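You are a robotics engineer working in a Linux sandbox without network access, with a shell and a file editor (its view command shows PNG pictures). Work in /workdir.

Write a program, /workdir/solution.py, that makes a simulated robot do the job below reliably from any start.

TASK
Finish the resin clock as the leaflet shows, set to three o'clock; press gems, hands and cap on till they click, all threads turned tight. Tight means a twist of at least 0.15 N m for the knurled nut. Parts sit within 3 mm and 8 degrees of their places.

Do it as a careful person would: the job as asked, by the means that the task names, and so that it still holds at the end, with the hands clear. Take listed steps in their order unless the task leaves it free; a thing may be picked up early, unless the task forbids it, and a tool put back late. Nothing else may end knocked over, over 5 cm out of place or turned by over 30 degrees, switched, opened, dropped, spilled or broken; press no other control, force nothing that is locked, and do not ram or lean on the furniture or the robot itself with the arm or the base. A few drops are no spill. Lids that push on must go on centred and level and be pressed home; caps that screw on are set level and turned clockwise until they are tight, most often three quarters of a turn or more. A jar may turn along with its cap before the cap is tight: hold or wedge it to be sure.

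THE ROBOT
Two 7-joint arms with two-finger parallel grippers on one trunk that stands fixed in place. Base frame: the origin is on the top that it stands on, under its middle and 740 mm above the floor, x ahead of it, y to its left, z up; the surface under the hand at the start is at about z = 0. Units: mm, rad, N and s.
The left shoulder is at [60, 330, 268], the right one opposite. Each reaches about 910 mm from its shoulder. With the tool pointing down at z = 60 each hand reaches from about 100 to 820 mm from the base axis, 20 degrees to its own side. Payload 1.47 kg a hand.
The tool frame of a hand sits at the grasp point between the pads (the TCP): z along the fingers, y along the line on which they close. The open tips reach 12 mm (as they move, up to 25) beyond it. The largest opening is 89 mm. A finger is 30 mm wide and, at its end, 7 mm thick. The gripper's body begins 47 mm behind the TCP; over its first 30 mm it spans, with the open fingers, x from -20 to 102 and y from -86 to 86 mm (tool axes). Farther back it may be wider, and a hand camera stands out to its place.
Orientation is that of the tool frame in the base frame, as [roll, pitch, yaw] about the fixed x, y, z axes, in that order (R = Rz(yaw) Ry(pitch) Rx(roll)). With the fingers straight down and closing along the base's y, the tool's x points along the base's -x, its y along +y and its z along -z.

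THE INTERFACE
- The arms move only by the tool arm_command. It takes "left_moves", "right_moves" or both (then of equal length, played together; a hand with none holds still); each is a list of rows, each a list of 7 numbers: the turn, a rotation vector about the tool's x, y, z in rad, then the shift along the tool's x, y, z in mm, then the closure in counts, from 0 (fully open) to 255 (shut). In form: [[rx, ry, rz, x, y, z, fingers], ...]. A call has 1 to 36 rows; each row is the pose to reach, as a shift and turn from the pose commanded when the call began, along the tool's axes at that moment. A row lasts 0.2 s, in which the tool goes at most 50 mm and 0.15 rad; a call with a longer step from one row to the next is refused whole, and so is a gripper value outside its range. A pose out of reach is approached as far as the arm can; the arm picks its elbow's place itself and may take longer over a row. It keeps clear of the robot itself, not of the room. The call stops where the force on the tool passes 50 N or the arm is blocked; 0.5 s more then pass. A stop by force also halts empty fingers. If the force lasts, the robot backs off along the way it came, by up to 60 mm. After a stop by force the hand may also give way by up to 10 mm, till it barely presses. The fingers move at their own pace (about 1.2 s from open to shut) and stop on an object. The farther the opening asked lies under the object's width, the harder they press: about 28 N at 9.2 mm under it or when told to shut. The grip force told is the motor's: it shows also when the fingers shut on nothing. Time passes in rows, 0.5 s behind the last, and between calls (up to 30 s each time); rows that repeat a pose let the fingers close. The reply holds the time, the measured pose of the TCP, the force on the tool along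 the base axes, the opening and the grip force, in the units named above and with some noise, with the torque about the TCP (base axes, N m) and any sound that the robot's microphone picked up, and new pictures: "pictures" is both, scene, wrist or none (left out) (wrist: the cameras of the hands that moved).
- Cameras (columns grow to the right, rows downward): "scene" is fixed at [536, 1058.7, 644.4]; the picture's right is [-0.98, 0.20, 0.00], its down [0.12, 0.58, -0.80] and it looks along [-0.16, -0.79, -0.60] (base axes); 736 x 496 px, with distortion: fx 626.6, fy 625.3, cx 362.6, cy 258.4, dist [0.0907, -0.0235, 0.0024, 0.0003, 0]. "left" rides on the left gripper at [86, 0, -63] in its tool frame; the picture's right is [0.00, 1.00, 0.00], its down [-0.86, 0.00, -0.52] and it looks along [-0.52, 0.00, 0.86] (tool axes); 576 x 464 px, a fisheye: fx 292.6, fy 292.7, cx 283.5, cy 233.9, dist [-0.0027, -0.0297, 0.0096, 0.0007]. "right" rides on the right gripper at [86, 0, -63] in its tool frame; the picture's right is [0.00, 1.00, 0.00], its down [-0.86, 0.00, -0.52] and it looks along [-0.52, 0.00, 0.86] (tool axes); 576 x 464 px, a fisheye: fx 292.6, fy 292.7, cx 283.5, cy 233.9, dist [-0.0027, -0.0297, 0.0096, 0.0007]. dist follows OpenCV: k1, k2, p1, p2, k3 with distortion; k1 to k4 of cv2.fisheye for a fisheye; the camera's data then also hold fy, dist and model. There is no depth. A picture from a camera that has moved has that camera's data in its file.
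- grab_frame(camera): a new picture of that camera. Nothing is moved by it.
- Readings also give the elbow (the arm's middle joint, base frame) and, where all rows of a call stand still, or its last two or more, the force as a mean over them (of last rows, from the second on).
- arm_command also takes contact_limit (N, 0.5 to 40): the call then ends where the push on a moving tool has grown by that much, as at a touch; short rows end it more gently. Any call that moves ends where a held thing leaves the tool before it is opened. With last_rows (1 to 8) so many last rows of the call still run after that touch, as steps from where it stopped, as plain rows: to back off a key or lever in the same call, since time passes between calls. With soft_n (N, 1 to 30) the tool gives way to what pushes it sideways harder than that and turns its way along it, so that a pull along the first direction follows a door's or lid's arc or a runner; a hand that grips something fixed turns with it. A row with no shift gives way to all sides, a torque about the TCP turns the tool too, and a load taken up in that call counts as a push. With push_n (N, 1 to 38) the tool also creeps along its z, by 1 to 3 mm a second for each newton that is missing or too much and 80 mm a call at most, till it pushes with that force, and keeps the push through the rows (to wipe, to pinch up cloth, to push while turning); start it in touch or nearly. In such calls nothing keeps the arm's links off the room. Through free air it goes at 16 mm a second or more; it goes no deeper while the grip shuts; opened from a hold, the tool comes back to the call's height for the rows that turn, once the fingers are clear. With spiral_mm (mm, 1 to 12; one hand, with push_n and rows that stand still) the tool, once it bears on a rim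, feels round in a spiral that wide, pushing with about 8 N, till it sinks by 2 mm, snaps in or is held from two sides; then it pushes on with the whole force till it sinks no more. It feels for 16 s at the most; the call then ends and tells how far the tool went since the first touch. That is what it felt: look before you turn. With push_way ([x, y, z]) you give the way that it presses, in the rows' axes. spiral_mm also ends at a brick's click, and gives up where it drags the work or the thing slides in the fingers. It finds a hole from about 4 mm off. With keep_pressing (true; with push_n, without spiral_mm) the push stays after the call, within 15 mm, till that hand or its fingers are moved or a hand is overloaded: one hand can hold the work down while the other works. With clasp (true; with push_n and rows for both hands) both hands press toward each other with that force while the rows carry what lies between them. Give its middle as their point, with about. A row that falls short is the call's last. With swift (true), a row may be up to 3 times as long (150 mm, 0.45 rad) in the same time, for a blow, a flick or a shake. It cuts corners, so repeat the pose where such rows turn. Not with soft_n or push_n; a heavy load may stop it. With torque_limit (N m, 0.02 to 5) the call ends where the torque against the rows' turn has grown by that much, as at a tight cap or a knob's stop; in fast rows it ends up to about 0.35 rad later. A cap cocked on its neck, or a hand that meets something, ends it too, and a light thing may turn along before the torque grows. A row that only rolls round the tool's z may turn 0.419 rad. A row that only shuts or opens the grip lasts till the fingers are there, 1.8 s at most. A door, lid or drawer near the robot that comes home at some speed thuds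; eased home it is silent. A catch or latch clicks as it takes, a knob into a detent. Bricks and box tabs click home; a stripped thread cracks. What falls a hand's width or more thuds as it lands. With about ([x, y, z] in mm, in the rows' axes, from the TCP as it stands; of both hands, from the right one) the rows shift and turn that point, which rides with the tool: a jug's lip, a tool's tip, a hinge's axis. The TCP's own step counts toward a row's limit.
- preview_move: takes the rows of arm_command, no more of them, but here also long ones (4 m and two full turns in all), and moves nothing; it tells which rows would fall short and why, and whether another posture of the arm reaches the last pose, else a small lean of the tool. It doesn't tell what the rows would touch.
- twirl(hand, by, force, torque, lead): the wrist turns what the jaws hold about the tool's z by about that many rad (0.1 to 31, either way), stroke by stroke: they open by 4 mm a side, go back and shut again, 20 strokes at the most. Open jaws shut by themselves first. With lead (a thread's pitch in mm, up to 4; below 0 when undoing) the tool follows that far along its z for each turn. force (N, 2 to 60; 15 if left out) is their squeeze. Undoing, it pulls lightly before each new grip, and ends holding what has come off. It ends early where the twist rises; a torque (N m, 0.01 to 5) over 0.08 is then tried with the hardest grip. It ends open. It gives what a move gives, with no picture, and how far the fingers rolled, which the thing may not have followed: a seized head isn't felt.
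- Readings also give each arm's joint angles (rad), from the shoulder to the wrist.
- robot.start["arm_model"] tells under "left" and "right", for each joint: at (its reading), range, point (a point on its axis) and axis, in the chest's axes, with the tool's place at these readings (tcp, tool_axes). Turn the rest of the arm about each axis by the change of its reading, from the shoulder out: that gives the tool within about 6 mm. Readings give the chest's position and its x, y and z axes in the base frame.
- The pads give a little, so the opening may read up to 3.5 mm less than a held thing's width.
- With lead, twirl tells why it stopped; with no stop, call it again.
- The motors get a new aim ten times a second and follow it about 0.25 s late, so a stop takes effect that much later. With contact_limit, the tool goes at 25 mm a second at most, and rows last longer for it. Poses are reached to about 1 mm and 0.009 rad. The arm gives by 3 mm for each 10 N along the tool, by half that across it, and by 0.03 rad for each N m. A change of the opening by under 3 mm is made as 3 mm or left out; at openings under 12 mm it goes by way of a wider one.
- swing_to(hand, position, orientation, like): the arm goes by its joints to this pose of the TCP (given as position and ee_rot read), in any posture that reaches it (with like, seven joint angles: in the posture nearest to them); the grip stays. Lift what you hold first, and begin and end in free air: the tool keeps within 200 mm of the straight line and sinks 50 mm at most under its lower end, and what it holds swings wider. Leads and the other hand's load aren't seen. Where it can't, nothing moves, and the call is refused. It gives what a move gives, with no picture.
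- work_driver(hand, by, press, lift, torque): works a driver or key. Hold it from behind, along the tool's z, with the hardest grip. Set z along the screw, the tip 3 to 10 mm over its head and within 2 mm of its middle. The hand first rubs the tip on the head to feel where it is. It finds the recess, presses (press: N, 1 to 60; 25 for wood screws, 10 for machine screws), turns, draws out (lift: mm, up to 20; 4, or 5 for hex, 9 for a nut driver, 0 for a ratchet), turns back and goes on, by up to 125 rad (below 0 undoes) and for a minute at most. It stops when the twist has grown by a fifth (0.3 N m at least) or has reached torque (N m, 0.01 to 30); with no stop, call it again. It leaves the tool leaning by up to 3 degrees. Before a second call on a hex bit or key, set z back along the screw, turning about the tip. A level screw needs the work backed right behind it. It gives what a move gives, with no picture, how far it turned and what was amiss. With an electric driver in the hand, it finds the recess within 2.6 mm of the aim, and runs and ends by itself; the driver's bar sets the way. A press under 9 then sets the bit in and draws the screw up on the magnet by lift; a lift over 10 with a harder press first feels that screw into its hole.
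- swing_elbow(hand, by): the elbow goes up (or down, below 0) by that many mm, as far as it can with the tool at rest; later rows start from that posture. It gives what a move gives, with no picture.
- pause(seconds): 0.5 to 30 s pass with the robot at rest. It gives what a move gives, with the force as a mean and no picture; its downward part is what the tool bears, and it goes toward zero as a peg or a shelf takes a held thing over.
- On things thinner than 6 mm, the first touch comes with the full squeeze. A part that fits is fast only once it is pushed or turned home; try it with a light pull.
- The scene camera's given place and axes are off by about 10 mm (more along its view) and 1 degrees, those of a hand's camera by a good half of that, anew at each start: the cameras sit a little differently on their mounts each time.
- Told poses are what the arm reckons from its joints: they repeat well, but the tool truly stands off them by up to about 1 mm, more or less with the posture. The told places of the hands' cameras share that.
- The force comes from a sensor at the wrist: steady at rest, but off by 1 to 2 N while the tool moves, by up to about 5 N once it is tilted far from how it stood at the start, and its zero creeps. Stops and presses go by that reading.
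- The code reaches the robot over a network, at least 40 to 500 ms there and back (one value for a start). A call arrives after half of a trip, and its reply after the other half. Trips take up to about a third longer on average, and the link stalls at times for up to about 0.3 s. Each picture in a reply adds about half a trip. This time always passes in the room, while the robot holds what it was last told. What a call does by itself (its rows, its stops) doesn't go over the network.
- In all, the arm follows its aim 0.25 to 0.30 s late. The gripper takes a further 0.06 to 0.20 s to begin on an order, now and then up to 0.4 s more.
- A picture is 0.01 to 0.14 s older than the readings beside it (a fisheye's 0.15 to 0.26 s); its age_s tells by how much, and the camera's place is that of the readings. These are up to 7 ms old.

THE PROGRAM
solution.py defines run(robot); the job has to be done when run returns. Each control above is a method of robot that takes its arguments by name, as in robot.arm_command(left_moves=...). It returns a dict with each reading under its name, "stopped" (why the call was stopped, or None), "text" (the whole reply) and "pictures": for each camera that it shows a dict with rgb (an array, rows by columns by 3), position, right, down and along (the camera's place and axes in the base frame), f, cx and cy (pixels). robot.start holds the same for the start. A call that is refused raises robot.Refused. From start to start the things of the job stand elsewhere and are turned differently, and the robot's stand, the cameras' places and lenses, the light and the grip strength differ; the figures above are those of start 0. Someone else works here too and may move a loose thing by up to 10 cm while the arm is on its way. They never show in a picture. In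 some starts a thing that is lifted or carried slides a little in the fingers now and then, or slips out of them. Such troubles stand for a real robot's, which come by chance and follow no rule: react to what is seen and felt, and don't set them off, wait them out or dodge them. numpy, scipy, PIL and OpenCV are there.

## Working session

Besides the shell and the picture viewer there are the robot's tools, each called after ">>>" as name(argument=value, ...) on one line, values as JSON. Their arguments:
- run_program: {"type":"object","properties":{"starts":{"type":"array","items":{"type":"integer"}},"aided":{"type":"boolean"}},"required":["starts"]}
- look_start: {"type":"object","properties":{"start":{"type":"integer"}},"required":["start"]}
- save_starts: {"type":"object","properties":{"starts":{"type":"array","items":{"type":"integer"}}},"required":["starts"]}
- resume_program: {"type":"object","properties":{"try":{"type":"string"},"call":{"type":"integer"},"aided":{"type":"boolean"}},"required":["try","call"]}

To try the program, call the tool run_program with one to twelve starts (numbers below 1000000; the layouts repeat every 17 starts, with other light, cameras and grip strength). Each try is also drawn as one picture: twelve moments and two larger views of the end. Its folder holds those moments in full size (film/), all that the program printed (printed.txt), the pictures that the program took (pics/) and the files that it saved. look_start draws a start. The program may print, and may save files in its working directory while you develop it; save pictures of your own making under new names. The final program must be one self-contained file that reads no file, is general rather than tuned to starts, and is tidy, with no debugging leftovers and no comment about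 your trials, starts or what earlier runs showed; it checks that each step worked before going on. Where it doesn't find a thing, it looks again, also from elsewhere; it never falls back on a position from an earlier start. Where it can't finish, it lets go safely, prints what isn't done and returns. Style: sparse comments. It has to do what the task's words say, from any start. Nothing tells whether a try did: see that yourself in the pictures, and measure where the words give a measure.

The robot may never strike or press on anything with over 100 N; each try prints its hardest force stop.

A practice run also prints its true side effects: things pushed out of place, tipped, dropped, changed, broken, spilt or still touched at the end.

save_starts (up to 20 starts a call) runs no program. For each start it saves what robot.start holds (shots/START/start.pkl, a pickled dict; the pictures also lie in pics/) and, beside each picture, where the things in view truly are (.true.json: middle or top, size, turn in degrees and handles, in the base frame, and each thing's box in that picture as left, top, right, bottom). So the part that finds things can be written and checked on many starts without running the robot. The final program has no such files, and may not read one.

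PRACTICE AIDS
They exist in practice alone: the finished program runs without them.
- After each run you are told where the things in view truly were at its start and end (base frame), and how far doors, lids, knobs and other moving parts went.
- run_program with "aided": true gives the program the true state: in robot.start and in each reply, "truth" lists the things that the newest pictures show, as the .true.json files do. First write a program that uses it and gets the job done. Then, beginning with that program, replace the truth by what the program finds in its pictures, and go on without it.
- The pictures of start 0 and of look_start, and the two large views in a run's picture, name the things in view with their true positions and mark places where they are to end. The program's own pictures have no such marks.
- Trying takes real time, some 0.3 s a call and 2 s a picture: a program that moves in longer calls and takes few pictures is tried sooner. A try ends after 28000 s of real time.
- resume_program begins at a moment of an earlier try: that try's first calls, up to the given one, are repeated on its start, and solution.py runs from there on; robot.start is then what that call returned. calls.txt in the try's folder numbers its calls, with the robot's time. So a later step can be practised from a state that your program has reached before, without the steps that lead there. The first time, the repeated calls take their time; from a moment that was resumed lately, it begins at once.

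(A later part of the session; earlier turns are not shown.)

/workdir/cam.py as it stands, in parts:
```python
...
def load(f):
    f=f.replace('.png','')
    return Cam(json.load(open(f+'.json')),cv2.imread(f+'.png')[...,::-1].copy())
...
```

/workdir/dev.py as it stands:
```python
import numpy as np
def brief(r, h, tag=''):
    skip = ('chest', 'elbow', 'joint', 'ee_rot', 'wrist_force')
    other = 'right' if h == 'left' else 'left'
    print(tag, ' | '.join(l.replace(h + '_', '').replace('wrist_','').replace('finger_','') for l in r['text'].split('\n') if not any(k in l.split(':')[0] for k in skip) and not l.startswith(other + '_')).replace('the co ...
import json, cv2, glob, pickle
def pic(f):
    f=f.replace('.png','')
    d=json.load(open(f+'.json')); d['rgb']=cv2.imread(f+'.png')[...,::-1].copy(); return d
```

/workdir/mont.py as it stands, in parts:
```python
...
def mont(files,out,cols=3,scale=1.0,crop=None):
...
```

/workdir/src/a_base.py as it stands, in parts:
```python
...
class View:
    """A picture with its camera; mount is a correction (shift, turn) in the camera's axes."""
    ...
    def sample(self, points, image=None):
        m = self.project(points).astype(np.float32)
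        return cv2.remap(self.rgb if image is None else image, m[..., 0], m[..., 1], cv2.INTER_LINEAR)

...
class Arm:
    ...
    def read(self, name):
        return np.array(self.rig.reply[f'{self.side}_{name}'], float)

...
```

```bash
cd /workdir; ls; ls runs; cat src/a_base.py; cat solution.py
```

```text
__pycache__
ba.py
cam.py
dev.py
mont.py
pics
runs
shots
solution.py
src
start0
t1.py
v
x13.npy
002_start13
003_start13
004_start13
005_start13
006_start12
007_start12
008_start12
"""Finishes the resin clock as its leaflet shows. Units: mm, rad, N."""
import cv2
import numpy as np
from scipy import ndimage
from scipy.optimize import least_squares, minimize
from scipy.spatial.transform import Rotation

UP = np.array([0.0, 0.0, 1.0])
TOOL_DOWN = np.diag([-1.0, 1.0, -1.0])
SHOULDER = {'left': np.array([60.0, 330.0]), 'right': np.array([60.0, -330.0])}
SIDE = {'left': 1, 'right': -1}
TIP = 25.0
OPEN = 89.0
SHUT = 0.0

DIAL_Z, DIAL_R, HOLE_R = 32.0, 118.0, 95.0
SPINDLE_TOP = 76.0


class Trouble(Exception):
    pass


def unit(v):
    return v / np.linalg.norm(v)


def wrap(angle, period=2 * np.pi):
    return (angle + period / 2) % period - period / 2


def turn(vector):
    return Rotation.from_rotvec(vector).as_matrix()


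def heading(angle):
    return np.array([np.cos(angle), np.sin(angle), 0.0])


def bearing(v):
    return float(np.arctan2(v[1], v[0]))


def at_height(p, z):
    return np.array([p[0], p[1], z])


def tool(yaw, lean=0.0):
    """Fingers down with the camera looking toward yaw; a positive lean swings the tips toward yaw."""
    return turn(UP * yaw) @ turn([0, -lean, 0]) @ TOOL_DOWN


def split(R):
    """Yaw and remaining tilt (a rotation vector) of a tool orientation."""
    x, y, z, w = Rotation.from_matrix(R @ TOOL_DOWN).as_quat()
    yaw = wrap(2 * np.arctan2(z, w))
    return yaw, Rotation.from_matrix(tool(yaw).T @ R).as_rotvec()


def ramp(x, low, high):
    return np.clip((x - low) / (high - low), 0, 1)


class View:
    """A picture with its camera; mount is a correction (shift, turn) in the camera's axes."""

    def __init__(self, picture, mount=None):
        self.picture = picture
        self.rgb = picture['rgb']
        u, _, vt = np.linalg.svd(np.array([picture['right'], picture['down'], picture['along']], float).T)
        self.R, self.p = u @ vt, np.array(picture['position'], float)
        if mount is not None:
            self.p, self.R = self.p + self.R @ mount[:3], self.R @ turn(mount[3:])
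        self.focal = np.array([picture['f'], picture['fy']])
        self.centre = np.array([picture['cx'], picture['cy']])
        self.k = np.array(picture['dist'], float)
        self.fisheye = picture['model'] == 'fisheye'

    def stretch(self, angle):
        s = angle * angle
        return 1 + s * (self.k[0] + s * (self.k[1] + s * (self.k[2] + s * self.k[3])))

    def project(self, points):
        q = (np.asarray(points, float) - self.p) @ self.R
        r = np.hypot(q[..., 0], q[..., 1]) + 1e-9
        angle = np.minimum(np.arctan2(r, q[..., 2]), 1.45)
        if self.fisheye:
            spread = angle * self.stretch(angle)
        else:
            t = np.tan(np.minimum(angle, 1.0))
            spread = t * (1 + self.k[0] * t ** 2 + self.k[1] * t ** 4)
        return self.centre + self.focal * q[..., :2] * (spread / r)[..., None]

    def ray(self, pixels):
        q = (np.asarray(pixels, float) - self.centre) / self.focal
        r = np.linalg.norm(q, axis=-1) + 1e-9
        angle = r
        for _ in range(10):
            angle = r / self.stretch(angle)
        return np.concatenate([q * (np.sin(angle) / r)[..., None], np.cos(angle)[..., None]], -1) @ self.R.T

    def hit(self, pixels, z):
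        v = self.ray(pixels)
        return self.p + v * ((z - self.p[2]) / np.minimum(v[..., 2], -1e-3))[..., None]

    def sample(self, points, image=None):
        m = self.project(points).astype(np.float32)
        return cv2.remap(self.rgb if image is None else image, m[..., 0], m[..., 1], cv2.INTER_LINEAR)

    def free(self):
        """Pixels that show the room, not the lens's rim or the open gripper."""
        v, u = np.indices(self.rgb.shape[:2])
        u, v = (u - self.centre[0]) / self.focal[0], (v - self.centre[1]) / self.focal[1]
        return (np.hypot(u, v) < 1.0) & (v < 0.5) & ((v < 0.08) | (np.abs(u) < 0.26)) | (not self.fisheye)


class Arm:
    def __init__(self, rig, side):
        self.rig, self.side = rig, side
        self.opening = OPEN
        self.mount = np.zeros(6)

    def read(self, name):
        return np.array(self.rig.reply[f'{self.side}_{name}'], float)

    @property
    def R(self):
        return Rotation.from_euler('xyz', self.read('ee_rot')).as_matrix()

    @property
    def tip(self):
        return self.read('position') + self.R[:, 2] * TIP

    @property
    def gap(self):
        return float(self.read('finger_gap'))

    def counts(self):
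        return 255 if self.opening <= SHUT else float(np.clip((89.3 - self.opening) / 0.35, 0, 255))

    def twist(self, tip, yaw):
        """The last joint's share of a yaw, zero in the middle of its range."""
        return wrap(yaw - bearing(tip[:2] - SHOULDER[self.side]) - np.pi)

    def route(self, stops, speed=45.0, spin=0.13):
        """Poses (tip, R) in small steps through the stops, turning the way the wrist has room for."""
        tip, (yaw, tilt) = self.tip, split(self.R)
        joint = SIDE[self.side] * self.read('joint angles')[6]
        twist = joint + wrap(self.twist(tip, yaw) - joint)
        poses = []
        for goal, R in stops:
            goal_yaw, goal_tilt = split(R)
            sweep = wrap(bearing(goal[:2] - SHOULDER[self.side]) - bearing(tip[:2] - SHOULDER[self.side]))
            change = wrap(goal_yaw - yaw)
            if abs(twist + change - sweep) > max(np.pi, abs(twist) + 0.15):
                change -= 2 * np.pi * np.sign(twist + change - sweep)
            turning = abs(change) + np.linalg.norm(goal_tilt - tilt)
            n = int(max(1, np.ceil((np.linalg.norm(goal - tip) + TIP * turning) / speed), np.ceil(turning / spin)))
            for s in np.arange(1, n + 1) / n:
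                poses.append((tip + s * (goal - tip), tool(yaw + s * change) @ turn(tilt + s * (goal_tilt - tilt))))
            tip, yaw, tilt, twist = goal, yaw + change, goal_tilt, twist + change - sweep
        return poses

    def rows(self, poses):
        p0, R0 = self.read('position'), self.R
        return [[*map(float, Rotation.from_matrix(R0.T @ R).as_rotvec()), *map(float, R0.T @ (tip - R[:, 2] * TIP - p0)),
                 self.counts()] for tip, R in poses]

    def command(self, rows, look=False, **options):
        reply = self.rig.call('arm_command', **{f'{self.side}_moves': rows}, pictures='wrist' if look else 'none', **options)
        return View(reply['pictures'][self.side], self.mount) if look else None

    def follow(self, poses, look=False, **options):
        while True:
            poses = self.route(poses[:1]) + poses[1:]
            rows, poses = self.rows(poses[:22]), poses[22:]
            view = self.command(rows + rows[-1:] * (2 if look and not poses else 0), look and not poses, **options)
            if not poses:
                return view
            if self.rig.reply['stopped'] or self.rig.fell_short():
                return self.look() if look else None

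    def move(self, tip, R, look=False, speed=45.0, **options):
        return self.follow(self.route([(np.asarray(tip, float), R)], speed), look, **options)

    def settle(self, tip, R, within=0.5):
        for _ in range(4):
            if np.linalg.norm(self.tip - tip) < within and np.linalg.norm(self.R - R) < 0.025:
                break
            self.move(tip, R, speed=20)

    def hold_still(self, rows=1, **options):
        return self.command([[0.0] * 6 + [self.counts()]] * rows, **options)

    def grip(self, opening, look=False):
        self.opening = opening
        return self.hold_still(look=look)

    def look(self):
        return self.hold_still(look=True)


class Rig:
    def __init__(self, robot):
        self.robot, self.reply = robot, robot.start
        self.arms = {side: Arm(self, side) for side in SIDE}

    def call(self, name, **arguments):
        self.reply = getattr(self.robot, name)(**arguments)
        return self.reply

    def fell_short(self):
        return 'out of reach' in self.reply['text']

    def heard(self):
        return str(self.reply.get('heard', ''))


class Dial:
    """The dial's middle and the direction of its twelve."""

    def __init__(self, x, y, yaw):
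        self.centre, self.yaw = np.array([x, y, DIAL_Z]), yaw

    def toward(self, hour):
        return self.yaw - hour * np.pi / 6

    def hole(self, hour):
        return self.centre + HOLE_R * heading(self.toward(hour))

    def holes(self):
        return np.array([self.hole(hour) for hour in range(12)])

    def local(self, p):
        d = np.asarray(p, float)[..., :2] - self.centre[:2]
        return d @ heading(self.toward(3))[:2], d @ heading(self.yaw)[:2]

    def point(self, right, up, z=DIAL_Z):
        """Points given as on the leaflet: toward the three and toward the twelve."""
        right, up = np.asarray(right, float)[..., None], np.asarray(up, float)[..., None]
        return at_height(self.centre, z) + right * heading(self.toward(3)) + up * heading(self.yaw)


def plane(middle, half, step, z):
    """Points of a level square; rows run along x and columns along y."""
    s = np.arange(-half, half + step / 2, step)
    x, y = np.meshgrid(middle[0] + s, middle[1] + s, indexing='ij')
    return np.stack([x, y, np.full_like(x, z)], -1)


def rough_dial(views):
    """Matches the dial's half of blue sea and half of pale sky."""
    step = 5.0
    points = plane([400, 0], 700, step, DIAL_Z)
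    votes, weight = np.zeros(points.shape[:2]), np.zeros(points.shape[:2])
    for view in views:
        rgb = view.sample(points, cv2.GaussianBlur(view.rgb, (0, 0), 1.2)).astype(float)
        steep = (view.p[2] - DIAL_Z) / np.linalg.norm(points - view.p, axis=-1)
        w = view.sample(points, view.free().astype(np.float32)) * ramp(steep, 0.3, 0.9) ** 2
        votes += w * ramp((rgb[..., 2] - rgb[..., 0]) / (rgb.max(-1) + 10), 0.1, 0.25)
        weight += w
    blue = (votes / (weight + 0.02)).astype(np.float32)
    patch = plane([0, 0], 150, step, 0)
    radius = np.linalg.norm(patch, axis=-1)
    best = (0, None)
    for yaw in np.radians(np.arange(0, 360, 5)):
        sea = (radius < DIAL_R) & (patch @ heading(yaw) < 9)
        score = cv2.filter2D(blue, -1, np.where(sea, 1.0, -0.7 * (radius < 150)) / sea.sum())
        i = np.unravel_index(score.argmax(), score.shape)
        if score[i] > max(best[0], 0.3):
            best = (score[i], Dial(*points[i][:2], yaw))
    return best[1]


def dark_spots(view, middle):
    """Pixels at the centres of hole-sized dark spots around the dial."""
    step = 0.5
    points = plane(middle, 150, step, DIAL_Z)
    level = view.sample(points, view.rgb.max(-1)).astype(np.float32)
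    around = cv2.morphologyEx(cv2.GaussianBlur(level, (0, 0), 1.5), cv2.MORPH_CLOSE, np.ones((25, 25), np.uint8))
    seen = view.sample(points, view.free().astype(np.uint8)) > 0
    labels, _ = ndimage.label(cv2.GaussianBlur(level, (0, 0), 1) < 0.55 * around)
    spots = []
    for i, box in enumerate(ndimage.find_objects(labels), 1):
        blob = labels[box] == i
        if 12 < blob.sum() * step ** 2 < 60 and max(blob.shape) * step < 10.5 and seen[box].all():
            spots.append(view.project(points[box][blob].mean(0)))
    return np.array(spots).reshape(-1, 2)


def ring_of_holes(spots, guess):
    """The dial whose holes agree with most of the spots, turned as near to the guess as they allow."""
    best = (5, None)
    for a in spots:
        for b in spots:
            chord = np.linalg.norm(b - a)
            if 40 < chord < 140:
                middle = (a + b) / 2 + np.cross(UP, b - a) / chord * np.sqrt(HOLE_R ** 2 - chord ** 2 / 4)
                dial = Dial(*middle[:2], guess.yaw + wrap(bearing(a - middle) - guess.yaw, np.pi / 6))
                misses = np.linalg.norm(dial.holes()[:, None] - spots, axis=2).min(1)
                score = np.sum(ramp(misses, 12, 4))
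                if score > best[0]:
                    best = (score, dial)
    return best[1]


def calibrate(views, guess):
    """The camera's mount and the dial's place, from views of the holes. Returns None if they disagree."""
    sightings = []
    for view in views:
        pixels = dark_spots(view, guess.centre)
        spots = view.hit(pixels, DIAL_Z)
        dial = ring_of_holes(spots, guess)
        if dial:
            misses = np.linalg.norm(dial.holes()[:, None] - spots, axis=2)
            hours = np.flatnonzero(misses.min(1) < 10)
            sightings.append((view.picture, hours, pixels[misses.argmin(1)[hours]]))
    if len(sightings) < 4:
        return None

    def errors(x):
        holes = Dial(*x[6:]).holes()
        return np.concatenate([(View(picture, x[:6]).project(holes[hours]) - pixels).ravel()
                               for picture, hours, pixels in sightings] + [x[:3] / 40, x[3:6] / 0.08])

    x = np.r_[np.zeros(6), guess.centre[:2], guess.yaw]
    for loss, scale in (('soft_l1', 5.0), ('cauchy', 0.7)):
        fit = least_squares(errors, x, loss=loss, f_scale=scale, x_scale=[1, 1, 1, 0.005, 0.005, 0.005, 1, 1, 0.01])
        x = fit.x
    if np.median(np.abs(fit.fun)) > 0.8:
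        return None
    return fit.x[:6], Dial(*fit.x[6:]), float(np.std(fit.fun))
import sys; sys.path.insert(0, '/workdir')
exec(open('/workdir/src/a_base.py').read())
from dev import brief
import pickle
np.set_printoptions(suppress=True, precision=3, linewidth=200)
def park_place(side, dial):
    other = SHOULDER['left' if side == 'right' else 'right']
    def room(p):
        right, up = dial.local(p)
        if up > 210 or abs(right) > 620 or np.linalg.norm(p[:2]) < 260: return -1
        return min(np.linalg.norm(p[:2] - dial.centre[:2]), np.linalg.norm(p[:2] - other) - 200)
    return max((at_height(SHOULDER[side], 310) + 300 * heading(a) for a in np.radians(np.arange(-80, 81, 5))), key=room)
def run(robot):
    rig = Rig(robot)
    oc = Rig.call
    def call(self, name, **a):
        r = oc(self, name, **a)
        for h in SIDE:
            if h + '_moves' in a or a.get('hand') == h: print('   ', name[:7], r['t'], r[h + '_position'], r[h + '_joint angles'], r[h + '_elbow'], [l for l in r['text'].split('\n') if 'reach' in l or 'stopped' in l or 'elbow ' in l])
        return r
    Rig.call = call
    views = [View(robot.start['pictures']['scene'])]
    for side, arm in rig.arms.items():
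        arm.move(at_height(arm.tip, 310), arm.R)
        views.append(arm.move([min(arm.tip[0], 320), arm.tip[1], 310], arm.R, look=True))
    guess = rough_dial(views)
    print(guess.centre, guess.yaw)
    def park(arm):
        p = park_place(arm.side, guess)
        print('park', p)
        arm.move(at_height(arm.tip, 310), arm.R)
        arm.move(p, tool(bearing(p[:2] - SHOULDER[arm.side]) + np.pi + 1.5 * SIDE[arm.side]))
        rig.call('swing_elbow', hand=arm.side, by=300)
    dials = {}
    park(rig.arms['right'])
    for side, arm in rig.arms.items():
        s = SIDE[side]
        az = bearing(guess.centre[:2] - SHOULDER[side]) + np.pi
        vs = [arm.move(at_height(guess.centre, 310), tool(az + 2.4 * s), look=True)]
        rig.call('swing_elbow', hand=arm.side, by=300)
        vs.append(arm.move(at_height(guess.centre, 130), tool(az + 2.4 * s), look=True))
        for k in range(3):
            vs.append(arm.command([[0, 0, s * 0.4 * min(i, 4), 0, 0, 0, 0] for i in range(1, 7)], look=True))
        arm.mount, dials[side], err = calibrate(vs, guess)
        print(side, np.round(arm.mount, 4), dials[side].centre, dials[side].yaw, err)
        park(arm)
    pickle.dump({k: (a.mount, dials[k].centre, dials[k].yaw) for k, a in rig.arms.items()}, open('cal.pkl', 'wb'))
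    L, R = rig.arms['left'], rig.arms['right']
    R.move([330, -250, 200], tool(np.pi / 2 + 0.01))
    R.grip(25)
    R.move([330, -250, 200], tool(0))
    L.move([330, 0, 310], tool(-np.pi / 2))
    L.move([330, -30, 310], tool(-np.pi / 2, 0.9), look=True)
    R.move([330, -250, 200], tool(-np.pi / 2)); L.look()
    L.move([330, 0, 310], tool(-np.pi / 2))
    park(R)
    L.move([200, 60, 150], tool(np.pi + 0.3, 0.3), look=True)
    L.move([200, -60, 150], tool(np.pi - 0.5, 0.3), look=True)
    L.move([250, 0, 100], tool(np.pi, 0.5), look=True)
```

```bash
cd /workdir; head -c 6000 runs/008_start12/printed.txt; echo; cat runs/008_start12/calls.txt | cut -c1-160; ls runs/008_start12/pics; cat dev.py mont.py
```

```text
    arm_com 1.2 [458.4, -57.1, 334.8] [0.623, 0.284, 0.182, 1.379, -0.051, 1.484, -2.339] [161.0, 245.1, 534.9] []
    arm_com 3.0 [319.9, -56.4, 335.0] [0.696, -0.047, 0.274, 1.785, 0.014, 1.401, -2.175] [79.0, 296.1, 562.8] []
    arm_com 3.9 [414.5, -488.8, 335.6] [-1.058, -0.367, 0.524, 2.044, 0.183, 1.419, 2.55] [51.9, -262.9, 558.1] []
    arm_com 5.5 [320.0, -489.0, 334.7] [-1.033, -0.642, 0.34, 2.264, 0.202, 1.491, 2.37] [6.1, -204.2, 532.1] []
[ 365. -220.   32.] 0.7853981633974483
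park [ 112.094 -625.442  310.   ]
    arm_com 6.5 [320.1, -489.0, 334.8] [-1.033, -0.642, 0.34, 2.264, 0.202, 1.491, 2.37] [6.1, -204.2, 532.1] []
    arm_com 8.3 [110.3, -626.0, 335.6] [-1.126, -0.62, -0.199, 2.271, -0.108, 1.485, 1.618] [-5.0, -219.0, 537.0] []
    swing_e 9.3 [111.6, -625.2, 335.0] [-1.126, -0.623, -0.194, 2.276, -0.11, 1.484, 1.623] [-5.0, -218.1, 536.0] ['right hand out of reach, approached as far as the arm can: row 1']
    arm_com 14.3 [347.9, -160.2, 335.7] [0.89, 0.342, 0.195, 1.297, -0.065, 1.511, 0.749] [144.9, 209.0, 527.0] []
    arm_com 18.3 [365.0, -219.9, 334.7] [1.077, 0.651, -0.024, 0.817, 0.014, 1.67, 2.395] [165.0, 137.8, 469.0] []
    swing_e 19.2 [365.0, -219.8, 334.7] [1.077, 0.651, -0.024, 0.819, 0.014, 1.67, 2.395] [165.0, 137.8, 469.0] ['left hand out of reach, approached as far as the arm can: row 1']
    arm_com 21.0 [365.2, -219.6, 154.5] [1.117, 0.607, -0.072, 1.41, 0.044, 1.124, 2.375] [155.9, 143.1, 479.1] []
    arm_com 22.9 [365.7, -220.6, 155.0] [0.911, 0.614, 0.209, 1.408, -0.134, 1.126, 0.874] [181.1, 157.0, 477.9] []
    arm_com 24.7 [365.6, -220.0, 154.4] [0.71, 0.66, 0.49, 1.401, -0.316, 1.155, -0.621] [208.0, 169.8, 471.0] []
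    arm_com 26.6 [365.2, -219.7, 154.8] [0.538, 0.742, 0.763, 1.395, -0.522, 1.208, -2.11] [234.9, 182.9, 459.2] []
left [ 3.513 -0.046  3.021 -0.002 -0.004 -0.015] [ 373.908 -219.033   32.   ] 0.7972401832265168 0.2234160750463934
park [289.813 137.164 310.   ]
    arm_com 28.5 [364.9, -220.6, 335.0] [0.733, 0.744, 0.754, 0.796, -0.487, 1.73, -2.21] [203.8, 152.0, 458.0] []
    arm_com 33.5 [315.6, 18.4, 335.0] [0.276, -0.304, 0.52, 2.0, 0.147, 1.407, 0.131] [10.0, 316.9, 561.0] []
    arm_com 36.5 [289.6, 136.7, 335.8] [-0.026, -0.721, 0.49, 2.26, 0.311, 1.543, 1.148] [-97.8, 301.1, 519.0] []
    swing_e 37.8 [289.6, 136.5, 335.9] [0.342, -0.63, 0.253, 2.269, 0.145, 1.492, 1.337] [-69.0, 361.8, 535.1] ['left hand out of reach, approached as far as the arm can: row 1']
    arm_com 41.2 [365.7, -220.2, 333.8] [-0.709, -0.77, 0.705, 2.189, 0.463, 1.592, 1.901] [-50.9, -189.9, 506.1] []
    swing_e 42.6 [365.8, -220.6, 333.5] [-0.173, -0.571, 0.382, 2.215, 0.199, 1.471, 2.185] [-52.0, -291.0, 540.8] ['right hand out of reach, approached as far as the arm can: row 1']
    arm_com 44.4 [365.4, -219.1, 155.1] [-0.162, -0.452, 0.503, 2.648, 0.272, 0.915, 2.183] [-21.0, -291.0, 552.2] []
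    arm_com 46.2 [365.3, -219.5, 155.1] [0.12, -0.415, 0.223, 2.66, 0.12, 0.883, 0.705] [-11.9, -326.9, 557.1] []
    arm_com 48.1 [365.2, -219.5, 155.1] [0.389, -0.4, -0.042, 2.655, -0.016, 0.887, -0.784] [0.0, -356.9, 558.0] []
    arm_com 49.9 [365.6, -219.5, 155.6] [0.656, -0.421, -0.309, 2.653, -0.155, 0.895, -2.272] [11.1, -388.0, 556.0] []
right [ 0.374  1.901  8.394 -0.009 -0.001  0.002] [ 375.906 -218.798   32.   ] 0.7797324061865529 0.2147326549441125
park [ 112.094 -625.442  310.   ]
    arm_com 51.7 [364.7, -219.6, 334.3] [0.667, -0.546, -0.239, 2.224, -0.12, 1.449, -2.267] [-17.9, -406.9, 545.1] []
    arm_com 56.7 [239.4, -422.5, 335.2] [-0.326, -0.962, -0.079, 2.454, -0.066, 1.651, -0.304] [-141.0, -266.1, 479.0] []
    arm_com 61.7 [117.7, -616.2, 335.4] [-1.286, -0.644, -0.061, 2.3, -0.035, 1.478, 1.438] [18.9, -202.0, 534.0] []
    arm_com 62.7 [112.5, -625.2, 335.2] [-1.319, -0.607, -0.056, 2.276, -0.028, 1.477, 1.534] [26.0, -209.9, 539.0] []
    swing_e 63.6 [112.5, -625.0, 335.1] [-1.319, -0.609, -0.056, 2.276, -0.028, 1.477, 1.534] [26.0, -210.0, 538.0] ['right hand out of reach, approached as far as the arm can: row 1']
    arm_com 66.5 [327.6, -249.7, 224.2] [-0.602, -0.92, 0.707, 2.597, 0.555, 1.368, 1.309] [-93.1, -184.1, 477.2] []
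    arm_com 68.3 [328.2, -249.5, 223.6] [-0.602, -0.916, 0.709, 2.597, 0.555, 1.365, 1.309] [-92.1, -183.9, 478.1] []
    arm_com 73.3 [329.4, -249.9, 224.9] [0.08, -0.684, 0.183, 2.63, 0.117, 1.187, -1.059] [-85.9, -332.0, 528.0] []
    arm_com 77.1 [330.2, -249.7, 225.4] [0.504, -0.679, -0.188, 2.625, -0.12, 1.192, -2.737] [-61.1, -408.0, 527.9] []
    arm_com 79.0 [330.5, 0.1, 335.1] [0.168, -0.227, 0.63, 1.922, 0.141, 1.407, 2.334] [31.0, 304.0, 563.0] []
    arm_com 81.4 [329.8, -10.7, 325.1] [0.387, -0.534, 0.204, 2.506, 1.134, 0.923, 1.536] [-40.9, 360.0, 545.8] []
    arm_com 84.7 [330.3, -250.2, 224.2] [0.138, -0.675, 0.127, 2.63, 0.087, 1.182, -1.365] [-82.2, -343.0, 529.0] []
    arm_com 85.5 [329.8, -10.7, 325.2] [0.386, -0.534, 0.206, 2.506, 1.134, 0.923, 1.538] [-40.9, 360.0, 545.8] []
    arm_com 87.5 [331.0, 0.3, 334.8] [0.159, -0.225, 0.641, 1.92, 0.134, 1.407, 2.342] [31.0, 303.0, 562.8] []
park [ 112.094 -625.442  310.   ]
    arm_com 88.7 [329.8, -250.5, 335.5] [0.143, -0.681, 0.098, 2.318, 0.061, 1.499, -1.358] [-83.2, -345.0, 529.0] []
    arm_com 93.7 [192.3, -486.0, 335.8] [-0.93, -0.953, 0.037, 2.45, 0.026, 1.641, 0.335] [-63.0, -162.1, 481.0] []
    arm_com 96.9 [113.7, -625.8, 335.3] [-1.531, -0.607, 0.096, 2.274, 0.061, 1.477, 1.435] [59.8, -204.9, 538.2] []
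    swing_e 97.8 [113.8, -625.4, 335.1] [-1.531, -0.609, 0.096, 2.276, 0.061, 1.475, 1.435] [59.8, -204.9, 538.2] ['right hand out of reach, approached as far as the arm can: row 1']
    arm_com 101.5 [208.2, 62.0, 173.4] [0.52, -0.44, 0.34, 2.597, 0.454, 1.136, 0.888] [-17.9, 355.0, 554.1] []
    arm_com 103.9 [206.6, -63.8, 173.8] [0.642, 0.099, 0.494, 2.075, 0.143, 1.23, 0.576] [105.0, 265.0, 554.9] []
    arm_com 106.1 [261.6, 0.1, 122.2] [0.482, 0.14, 0.353, 2.213, 0.344, 1.168, 0.642] [131.0, 273.0, 551.1
1 1.2 s arm_command
2 3.0 s arm_command
3 3.9 s arm_command
4 5.5 s arm_command
5 6.5 s arm_command
6 8.3 s arm_command
7 9.3 s swing_elbow
8 14.3 s arm_command
9 18.3 s arm_command
10 19.2 s swing_elbow
11 21.0 s arm_command
12 22.9 s arm_command
13 24.7 s arm_command
14 26.6 s arm_command
15 28.5 s arm_command
16 33.5 s arm_command
17 36.5 s arm_command
18 37.8 s swing_elbow
19 41.2 s arm_command
20 42.6 s swing_elbow
21 44.4 s arm_command
22 46.2 s arm_command
23 48.1 s arm_command
24 49.9 s arm_command
25 51.7 s arm_command
26 56.7 s arm_command
27 61.7 s arm_command
28 62.7 s arm_command
29 63.6 s swing_elbow
30 66.5 s arm_command
31 68.3 s arm_command
32 73.3 s arm_command
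33 77.1 s arm_command
34 79.0 s arm_command
35 81.4 s arm_command
36 84.7 s arm_command
37 85.5 s arm_command
38 87.5 s arm_command
39 88.7 s arm_command
40 93.7 s arm_command
41 96.9 s arm_command
42 97.8 s swing_elbow
43 101.5 s arm_command
44 103.9 s arm_command
45 106.1 s arm_command
000_left.json
000_left.png
000_right.json
000_right.png
000_scene.json
000_scene.png
002_left.json
002_left.png
004_right.json
004_right.png
011_left.json
011_left.png
013_left.json
013_left.png
015_left.json
015_left.png
016_left.json
016_left.png
017_left.json
017_left.png
024_right.json
024_right.png
027_right.json
027_right.png
028_right.json
028_right.png
030_right.json
030_right.png
031_right.json
031_right.png
048_left.json
048_left.png
051_left.json
051_left.png
058_left.json
058_left.png
060_left.json
060_left.png
061_left.json
061_left.png
import numpy as np
def brief(r, h, tag=''):
    skip = ('chest', 'elbow', 'joint', 'ee_rot', 'wrist_force')
    other = 'right' if h == 'left' else 'left'
    print(tag, ' | '.join(l.replace(h + '_', '').replace('wrist_','').replace('finger_','') for l in r['text'].split('\n') if not any(k in l.split(':')[0] for k in skip) and not l.startswith(other + '_')).replace('the commanded pose now lies on the row\'s line, as far along as the tool got','').replace('the force on the tool changed by as much as was asked','touch'))
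import json, cv2, glob, pickle
def pic(f):
    f=f.replace('.png','')
    d=json.load(open(f+'.json')); d['rgb']=cv2.imread(f+'.png')[...,::-1].copy(); return d
import cv2,numpy as np,sys
def mont(files,out,cols=3,scale=1.0,crop=None):
    ims=[]
    for f in files:
        im=cv2.imread(f) if isinstance(f,str) else f
        if crop: im=im[crop[1]:crop[3],crop[0]:crop[2]]
        im=cv2.resize(im,None,fx=scale,fy=scale,interpolation=cv2.INTER_CUBIC)
        if isinstance(f,str): cv2.putText(im,f.split('/')[-1][:-4],(5,18),0,.6,(0,255,255),1)
        ims.append(im)
    h=max(i.shape[0] for i in ims); w=max(i.shape[1] for i in ims)
    ims=[cv2.copyMakeBorder(i,0,h-i.shape[0],0,w-i.shape[1],0) for i in ims]
    while len(ims)%cols: ims.append(np.zeros_like(ims[0]))
    cv2.imwrite(out,np.vstack([np.hstack(ims[i:i+cols]) for i in range(0,len(ims),cols)]))
if __name__=='__main__':
    crop=None if sys.argv[4]=='-' else [int(x) for x in sys.argv[4].split(',')]
    mont(sys.argv[5:],sys.argv[1],int(sys.argv[2]),float(sys.argv[3]),crop)
```

```bash
cd /workdir; P=runs/008_start12/pics; python3 mont.py v/a.png 3 1 - $P/048_left.png $P/051_left.png $P/058_left.png $P/060_left.png $P/061_left.png $P/011_left.png; cat shots/12/pics/000_scene.true.json | python3 -c "
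import json,sys
d=json.load(sys.stdin)
for t in (d if isinstance(d,list) else d['things']): print(t)"
```

```text
{'name': 'pink rosette', 'centre': [477.0, -366.0, 4.0], 'size': [45.0, 45.0, 8.0], 'yaw': 74.0, 'tilt': 0, 'foot_top_z': [0.0, 8.0], 'box': [462, 332, 494, 357]}
{'name': 'red gem', 'centre': [136.0, -163.0, 11.0], 'size': [18.0, 18.0, 21.0], 'yaw': -23.0, 'tilt': 0, 'foot_top_z': [0.0, 21.0], 'box': [249, 258, 261, 271]}
{'name': 'red gem', 'centre': [284.0, 53.0, 11.0], 'size': [18.0, 18.0, 21.0], 'yaw': -152.0, 'tilt': 0, 'foot_top_z': [0.0, 21.0], 'box': [335, 192, 344, 202]}
{'name': 'black gem', 'centre': [234.0, -403.0, 11.0], 'size': [22.0, 22.0, 21.0], 'yaw': 77.0, 'tilt': 0, 'foot_top_z': [0.0, 21.0], 'box': [305, 356, 321, 372]}
{'name': 'orange gem', 'centre': [186.0, 80.0, 11.0], 'size': [18.0, 18.0, 21.0], 'yaw': -149.0, 'tilt': 0, 'foot_top_z': [0.0, 21.0], 'box': [284, 186, 293, 197]}
{'name': 'black gem', 'centre': [268.0, 156.0, 11.0], 'size': [22.0, 22.0, 21.0], 'yaw': 146.0, 'tilt': 0, 'foot_top_z': [0.0, 21.0], 'box': [325, 166, 335, 177]}
{'name': 'green gem', 'centre': [373.0, -458.0, 11.0], 'size': [18.0, 18.0, 21.0], 'yaw': 15.0, 'tilt': 0, 'foot_top_z': [0.0, 21.0], 'box': [410, 382, 424, 397]}
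{'name': 'green gem', 'centre': [366.0, 3.0, 11.0], 'size': [18.0, 18.0, 21.0], 'yaw': 134.0, 'tilt': 0, 'foot_top_z': [0.0, 21.0], 'box': [378, 204, 387, 216]}
{'name': 'black gem', 'centre': [177.0, -320.0, 11.0], 'size': [22.0, 22.0, 21.0], 'yaw': 7.0, 'tilt': 0, 'foot_top_z': [0.0, 21.0], 'box': [268, 319, 283, 333]}
{'name': 'purple gem', 'centre': [243.0, 83.0, 11.0], 'size': [18.0, 18.0, 21.0], 'yaw': 133.0, 'tilt': 0, 'foot_top_z': [0.0, 21.0], 'box': [313, 184, 322, 195]}
{'name': 'purple gem', 'centre': [251.0, 15.0, 11.0], 'size': [18.0, 18.0, 21.0], 'yaw': -2.0, 'tilt': 0, 'foot_top_z': [0.0, 21.0], 'box': [317, 202, 327, 213]}
{'name': 'black gem', 'centre': [315.0, -18.0, 11.0], 'size': [22.0, 22.0, 21.0], 'yaw': -26.0, 'tilt': 0, 'foot_top_z': [0.0, 21.0], 'box': [350, 210, 363, 222]}
{'name': 'knurled nut', 'centre': [530.0, -298.0, 5.0], 'size': [24.0, 24.0, 9.0], 'yaw': 158.0, 'tilt': 0, 'foot_top_z': [0.0, 9.0], 'box': [495, 306, 511, 320]}
{'name': 'hour hand', 'centre': [651.0, -342.0, 5.0], 'size': [64.0, 16.0, 9.0], 'yaw': -19.0, 'tilt': 0, 'foot_top_z': [0.0, 9.0], 'box': [568, 322, 612, 338]}
{'name': 'minute hand', 'centre': [324.0, -553.0, 5.0], 'size': [16.0, 88.0, 9.0], 'yaw': -121.0, 'tilt': 0, 'foot_top_z': [0.0, 9.0], 'box': [354, 434, 419, 469]}
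{'name': 'spindle cap', 'centre': [549.0, -410.0, 7.0], 'size': [14.0, 14.0, 13.0], 'yaw': -123.0, 'tilt': 0, 'foot_top_z': [0.0, 13.0], 'box': [530, 358, 541, 370]}
```

View /workdir/v/a.png

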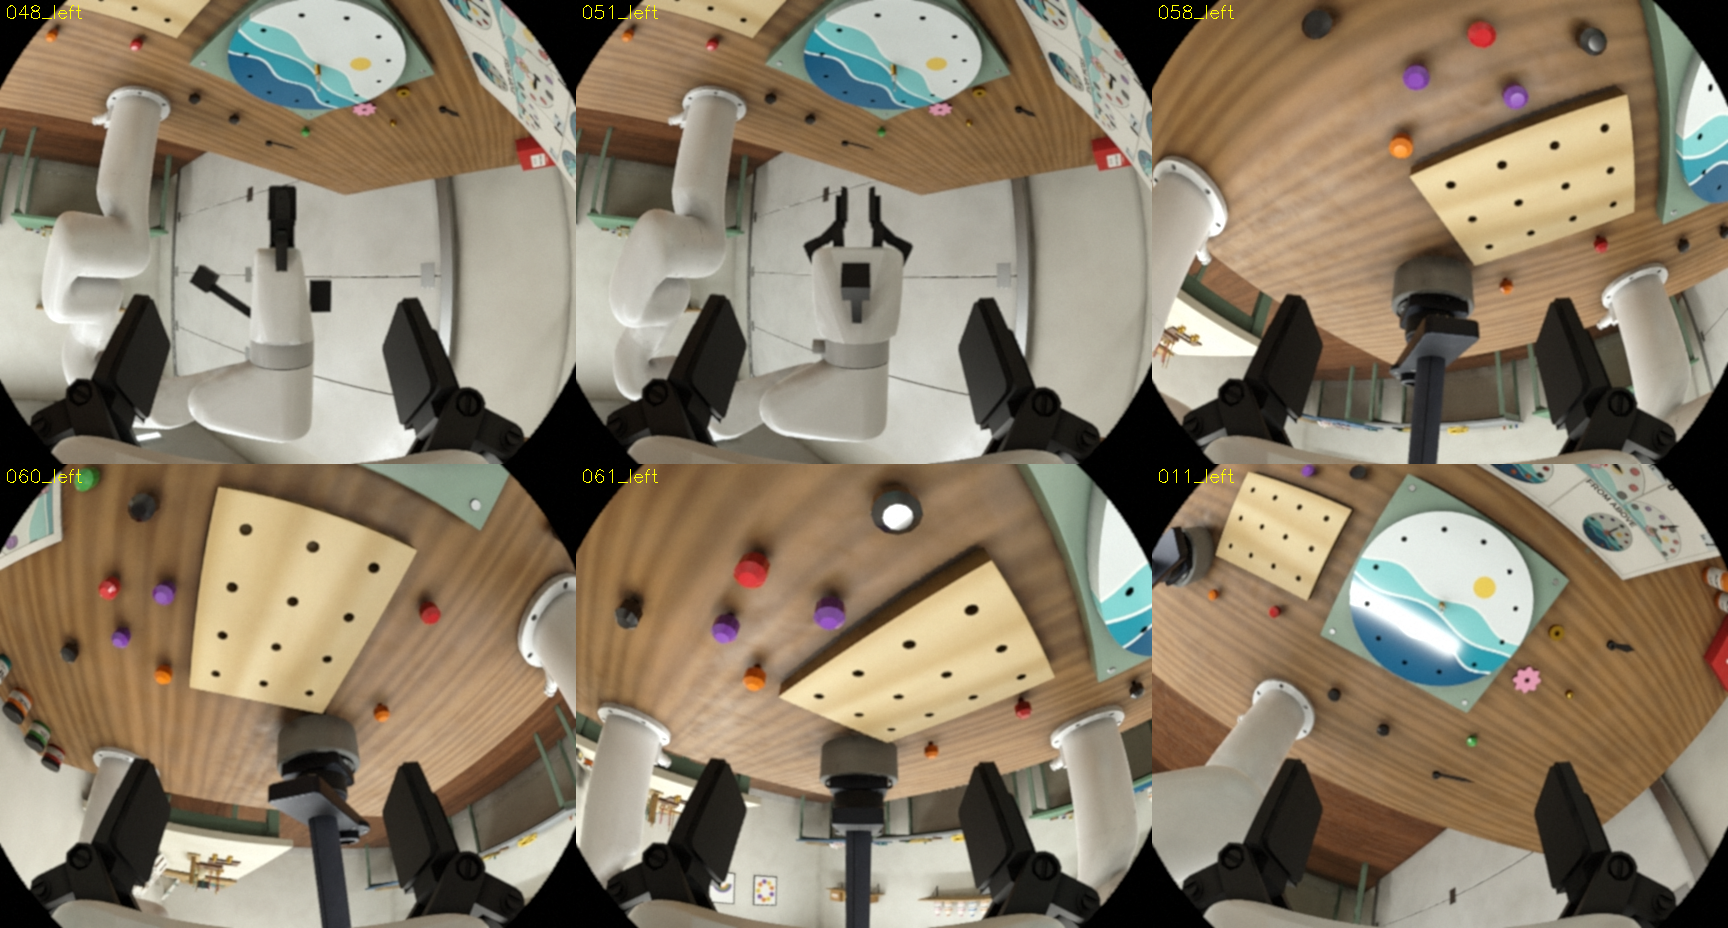

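```bash
cd /workdir; cat > t2.py <<'E'
exec(open('src/a_base.py').read())
from dev import pic
import pickle
np.set_printoptions(suppress=True, precision=1, linewidth=200)
cal=pickle.load(open('runs/008_start12/cal.pkl','rb'))
P='runs/008_start12/pics/'
a=View(pic(P+'048_left'),cal['left'][0]); b=View(pic(P+'051_left'),cal['left'][0])
# ortho in plane y=-250
ims=[]
for v in (a,b):
    x,z=np.meshgrid(np.arange(-130,130,.4),np.arange(260,-20,-.4))
    pts=np.stack([330+x,np.full_like(x,-250),200+z],-1)
    im=v.sample(pts)[...,::-1].copy()
    for g in range(-120,130,20):
        cv2.line(im,(int((g+130)/.4),0),(int((g+130)/.4),im.shape[0]),(0,255,255) if g else (0,0,255),1); cv2.putText(im,str(g),(int((g+130)/.4),12),0,.4,(255,0,0))
    for g in range(0,260,20):
        cv2.line(im,(0,int((260-g)/.4)),(im.shape[1],int((260-g)/.4)),(0,255,255),1); cv2.putText(im,str(g),(0,int((260-g)/.4)),0,.4,(255,0,0))
    ims.append(im)
cv2.imwrite('v/a.png',np.hstack(ims))
from mont import mont
mont([P+'058_left.png',P+'060_left.png',P+'061_left.png'],'v/b.png',3,2.5,(180,230,400,464))
E
python3 t2.py
```

```text
(no output)
```

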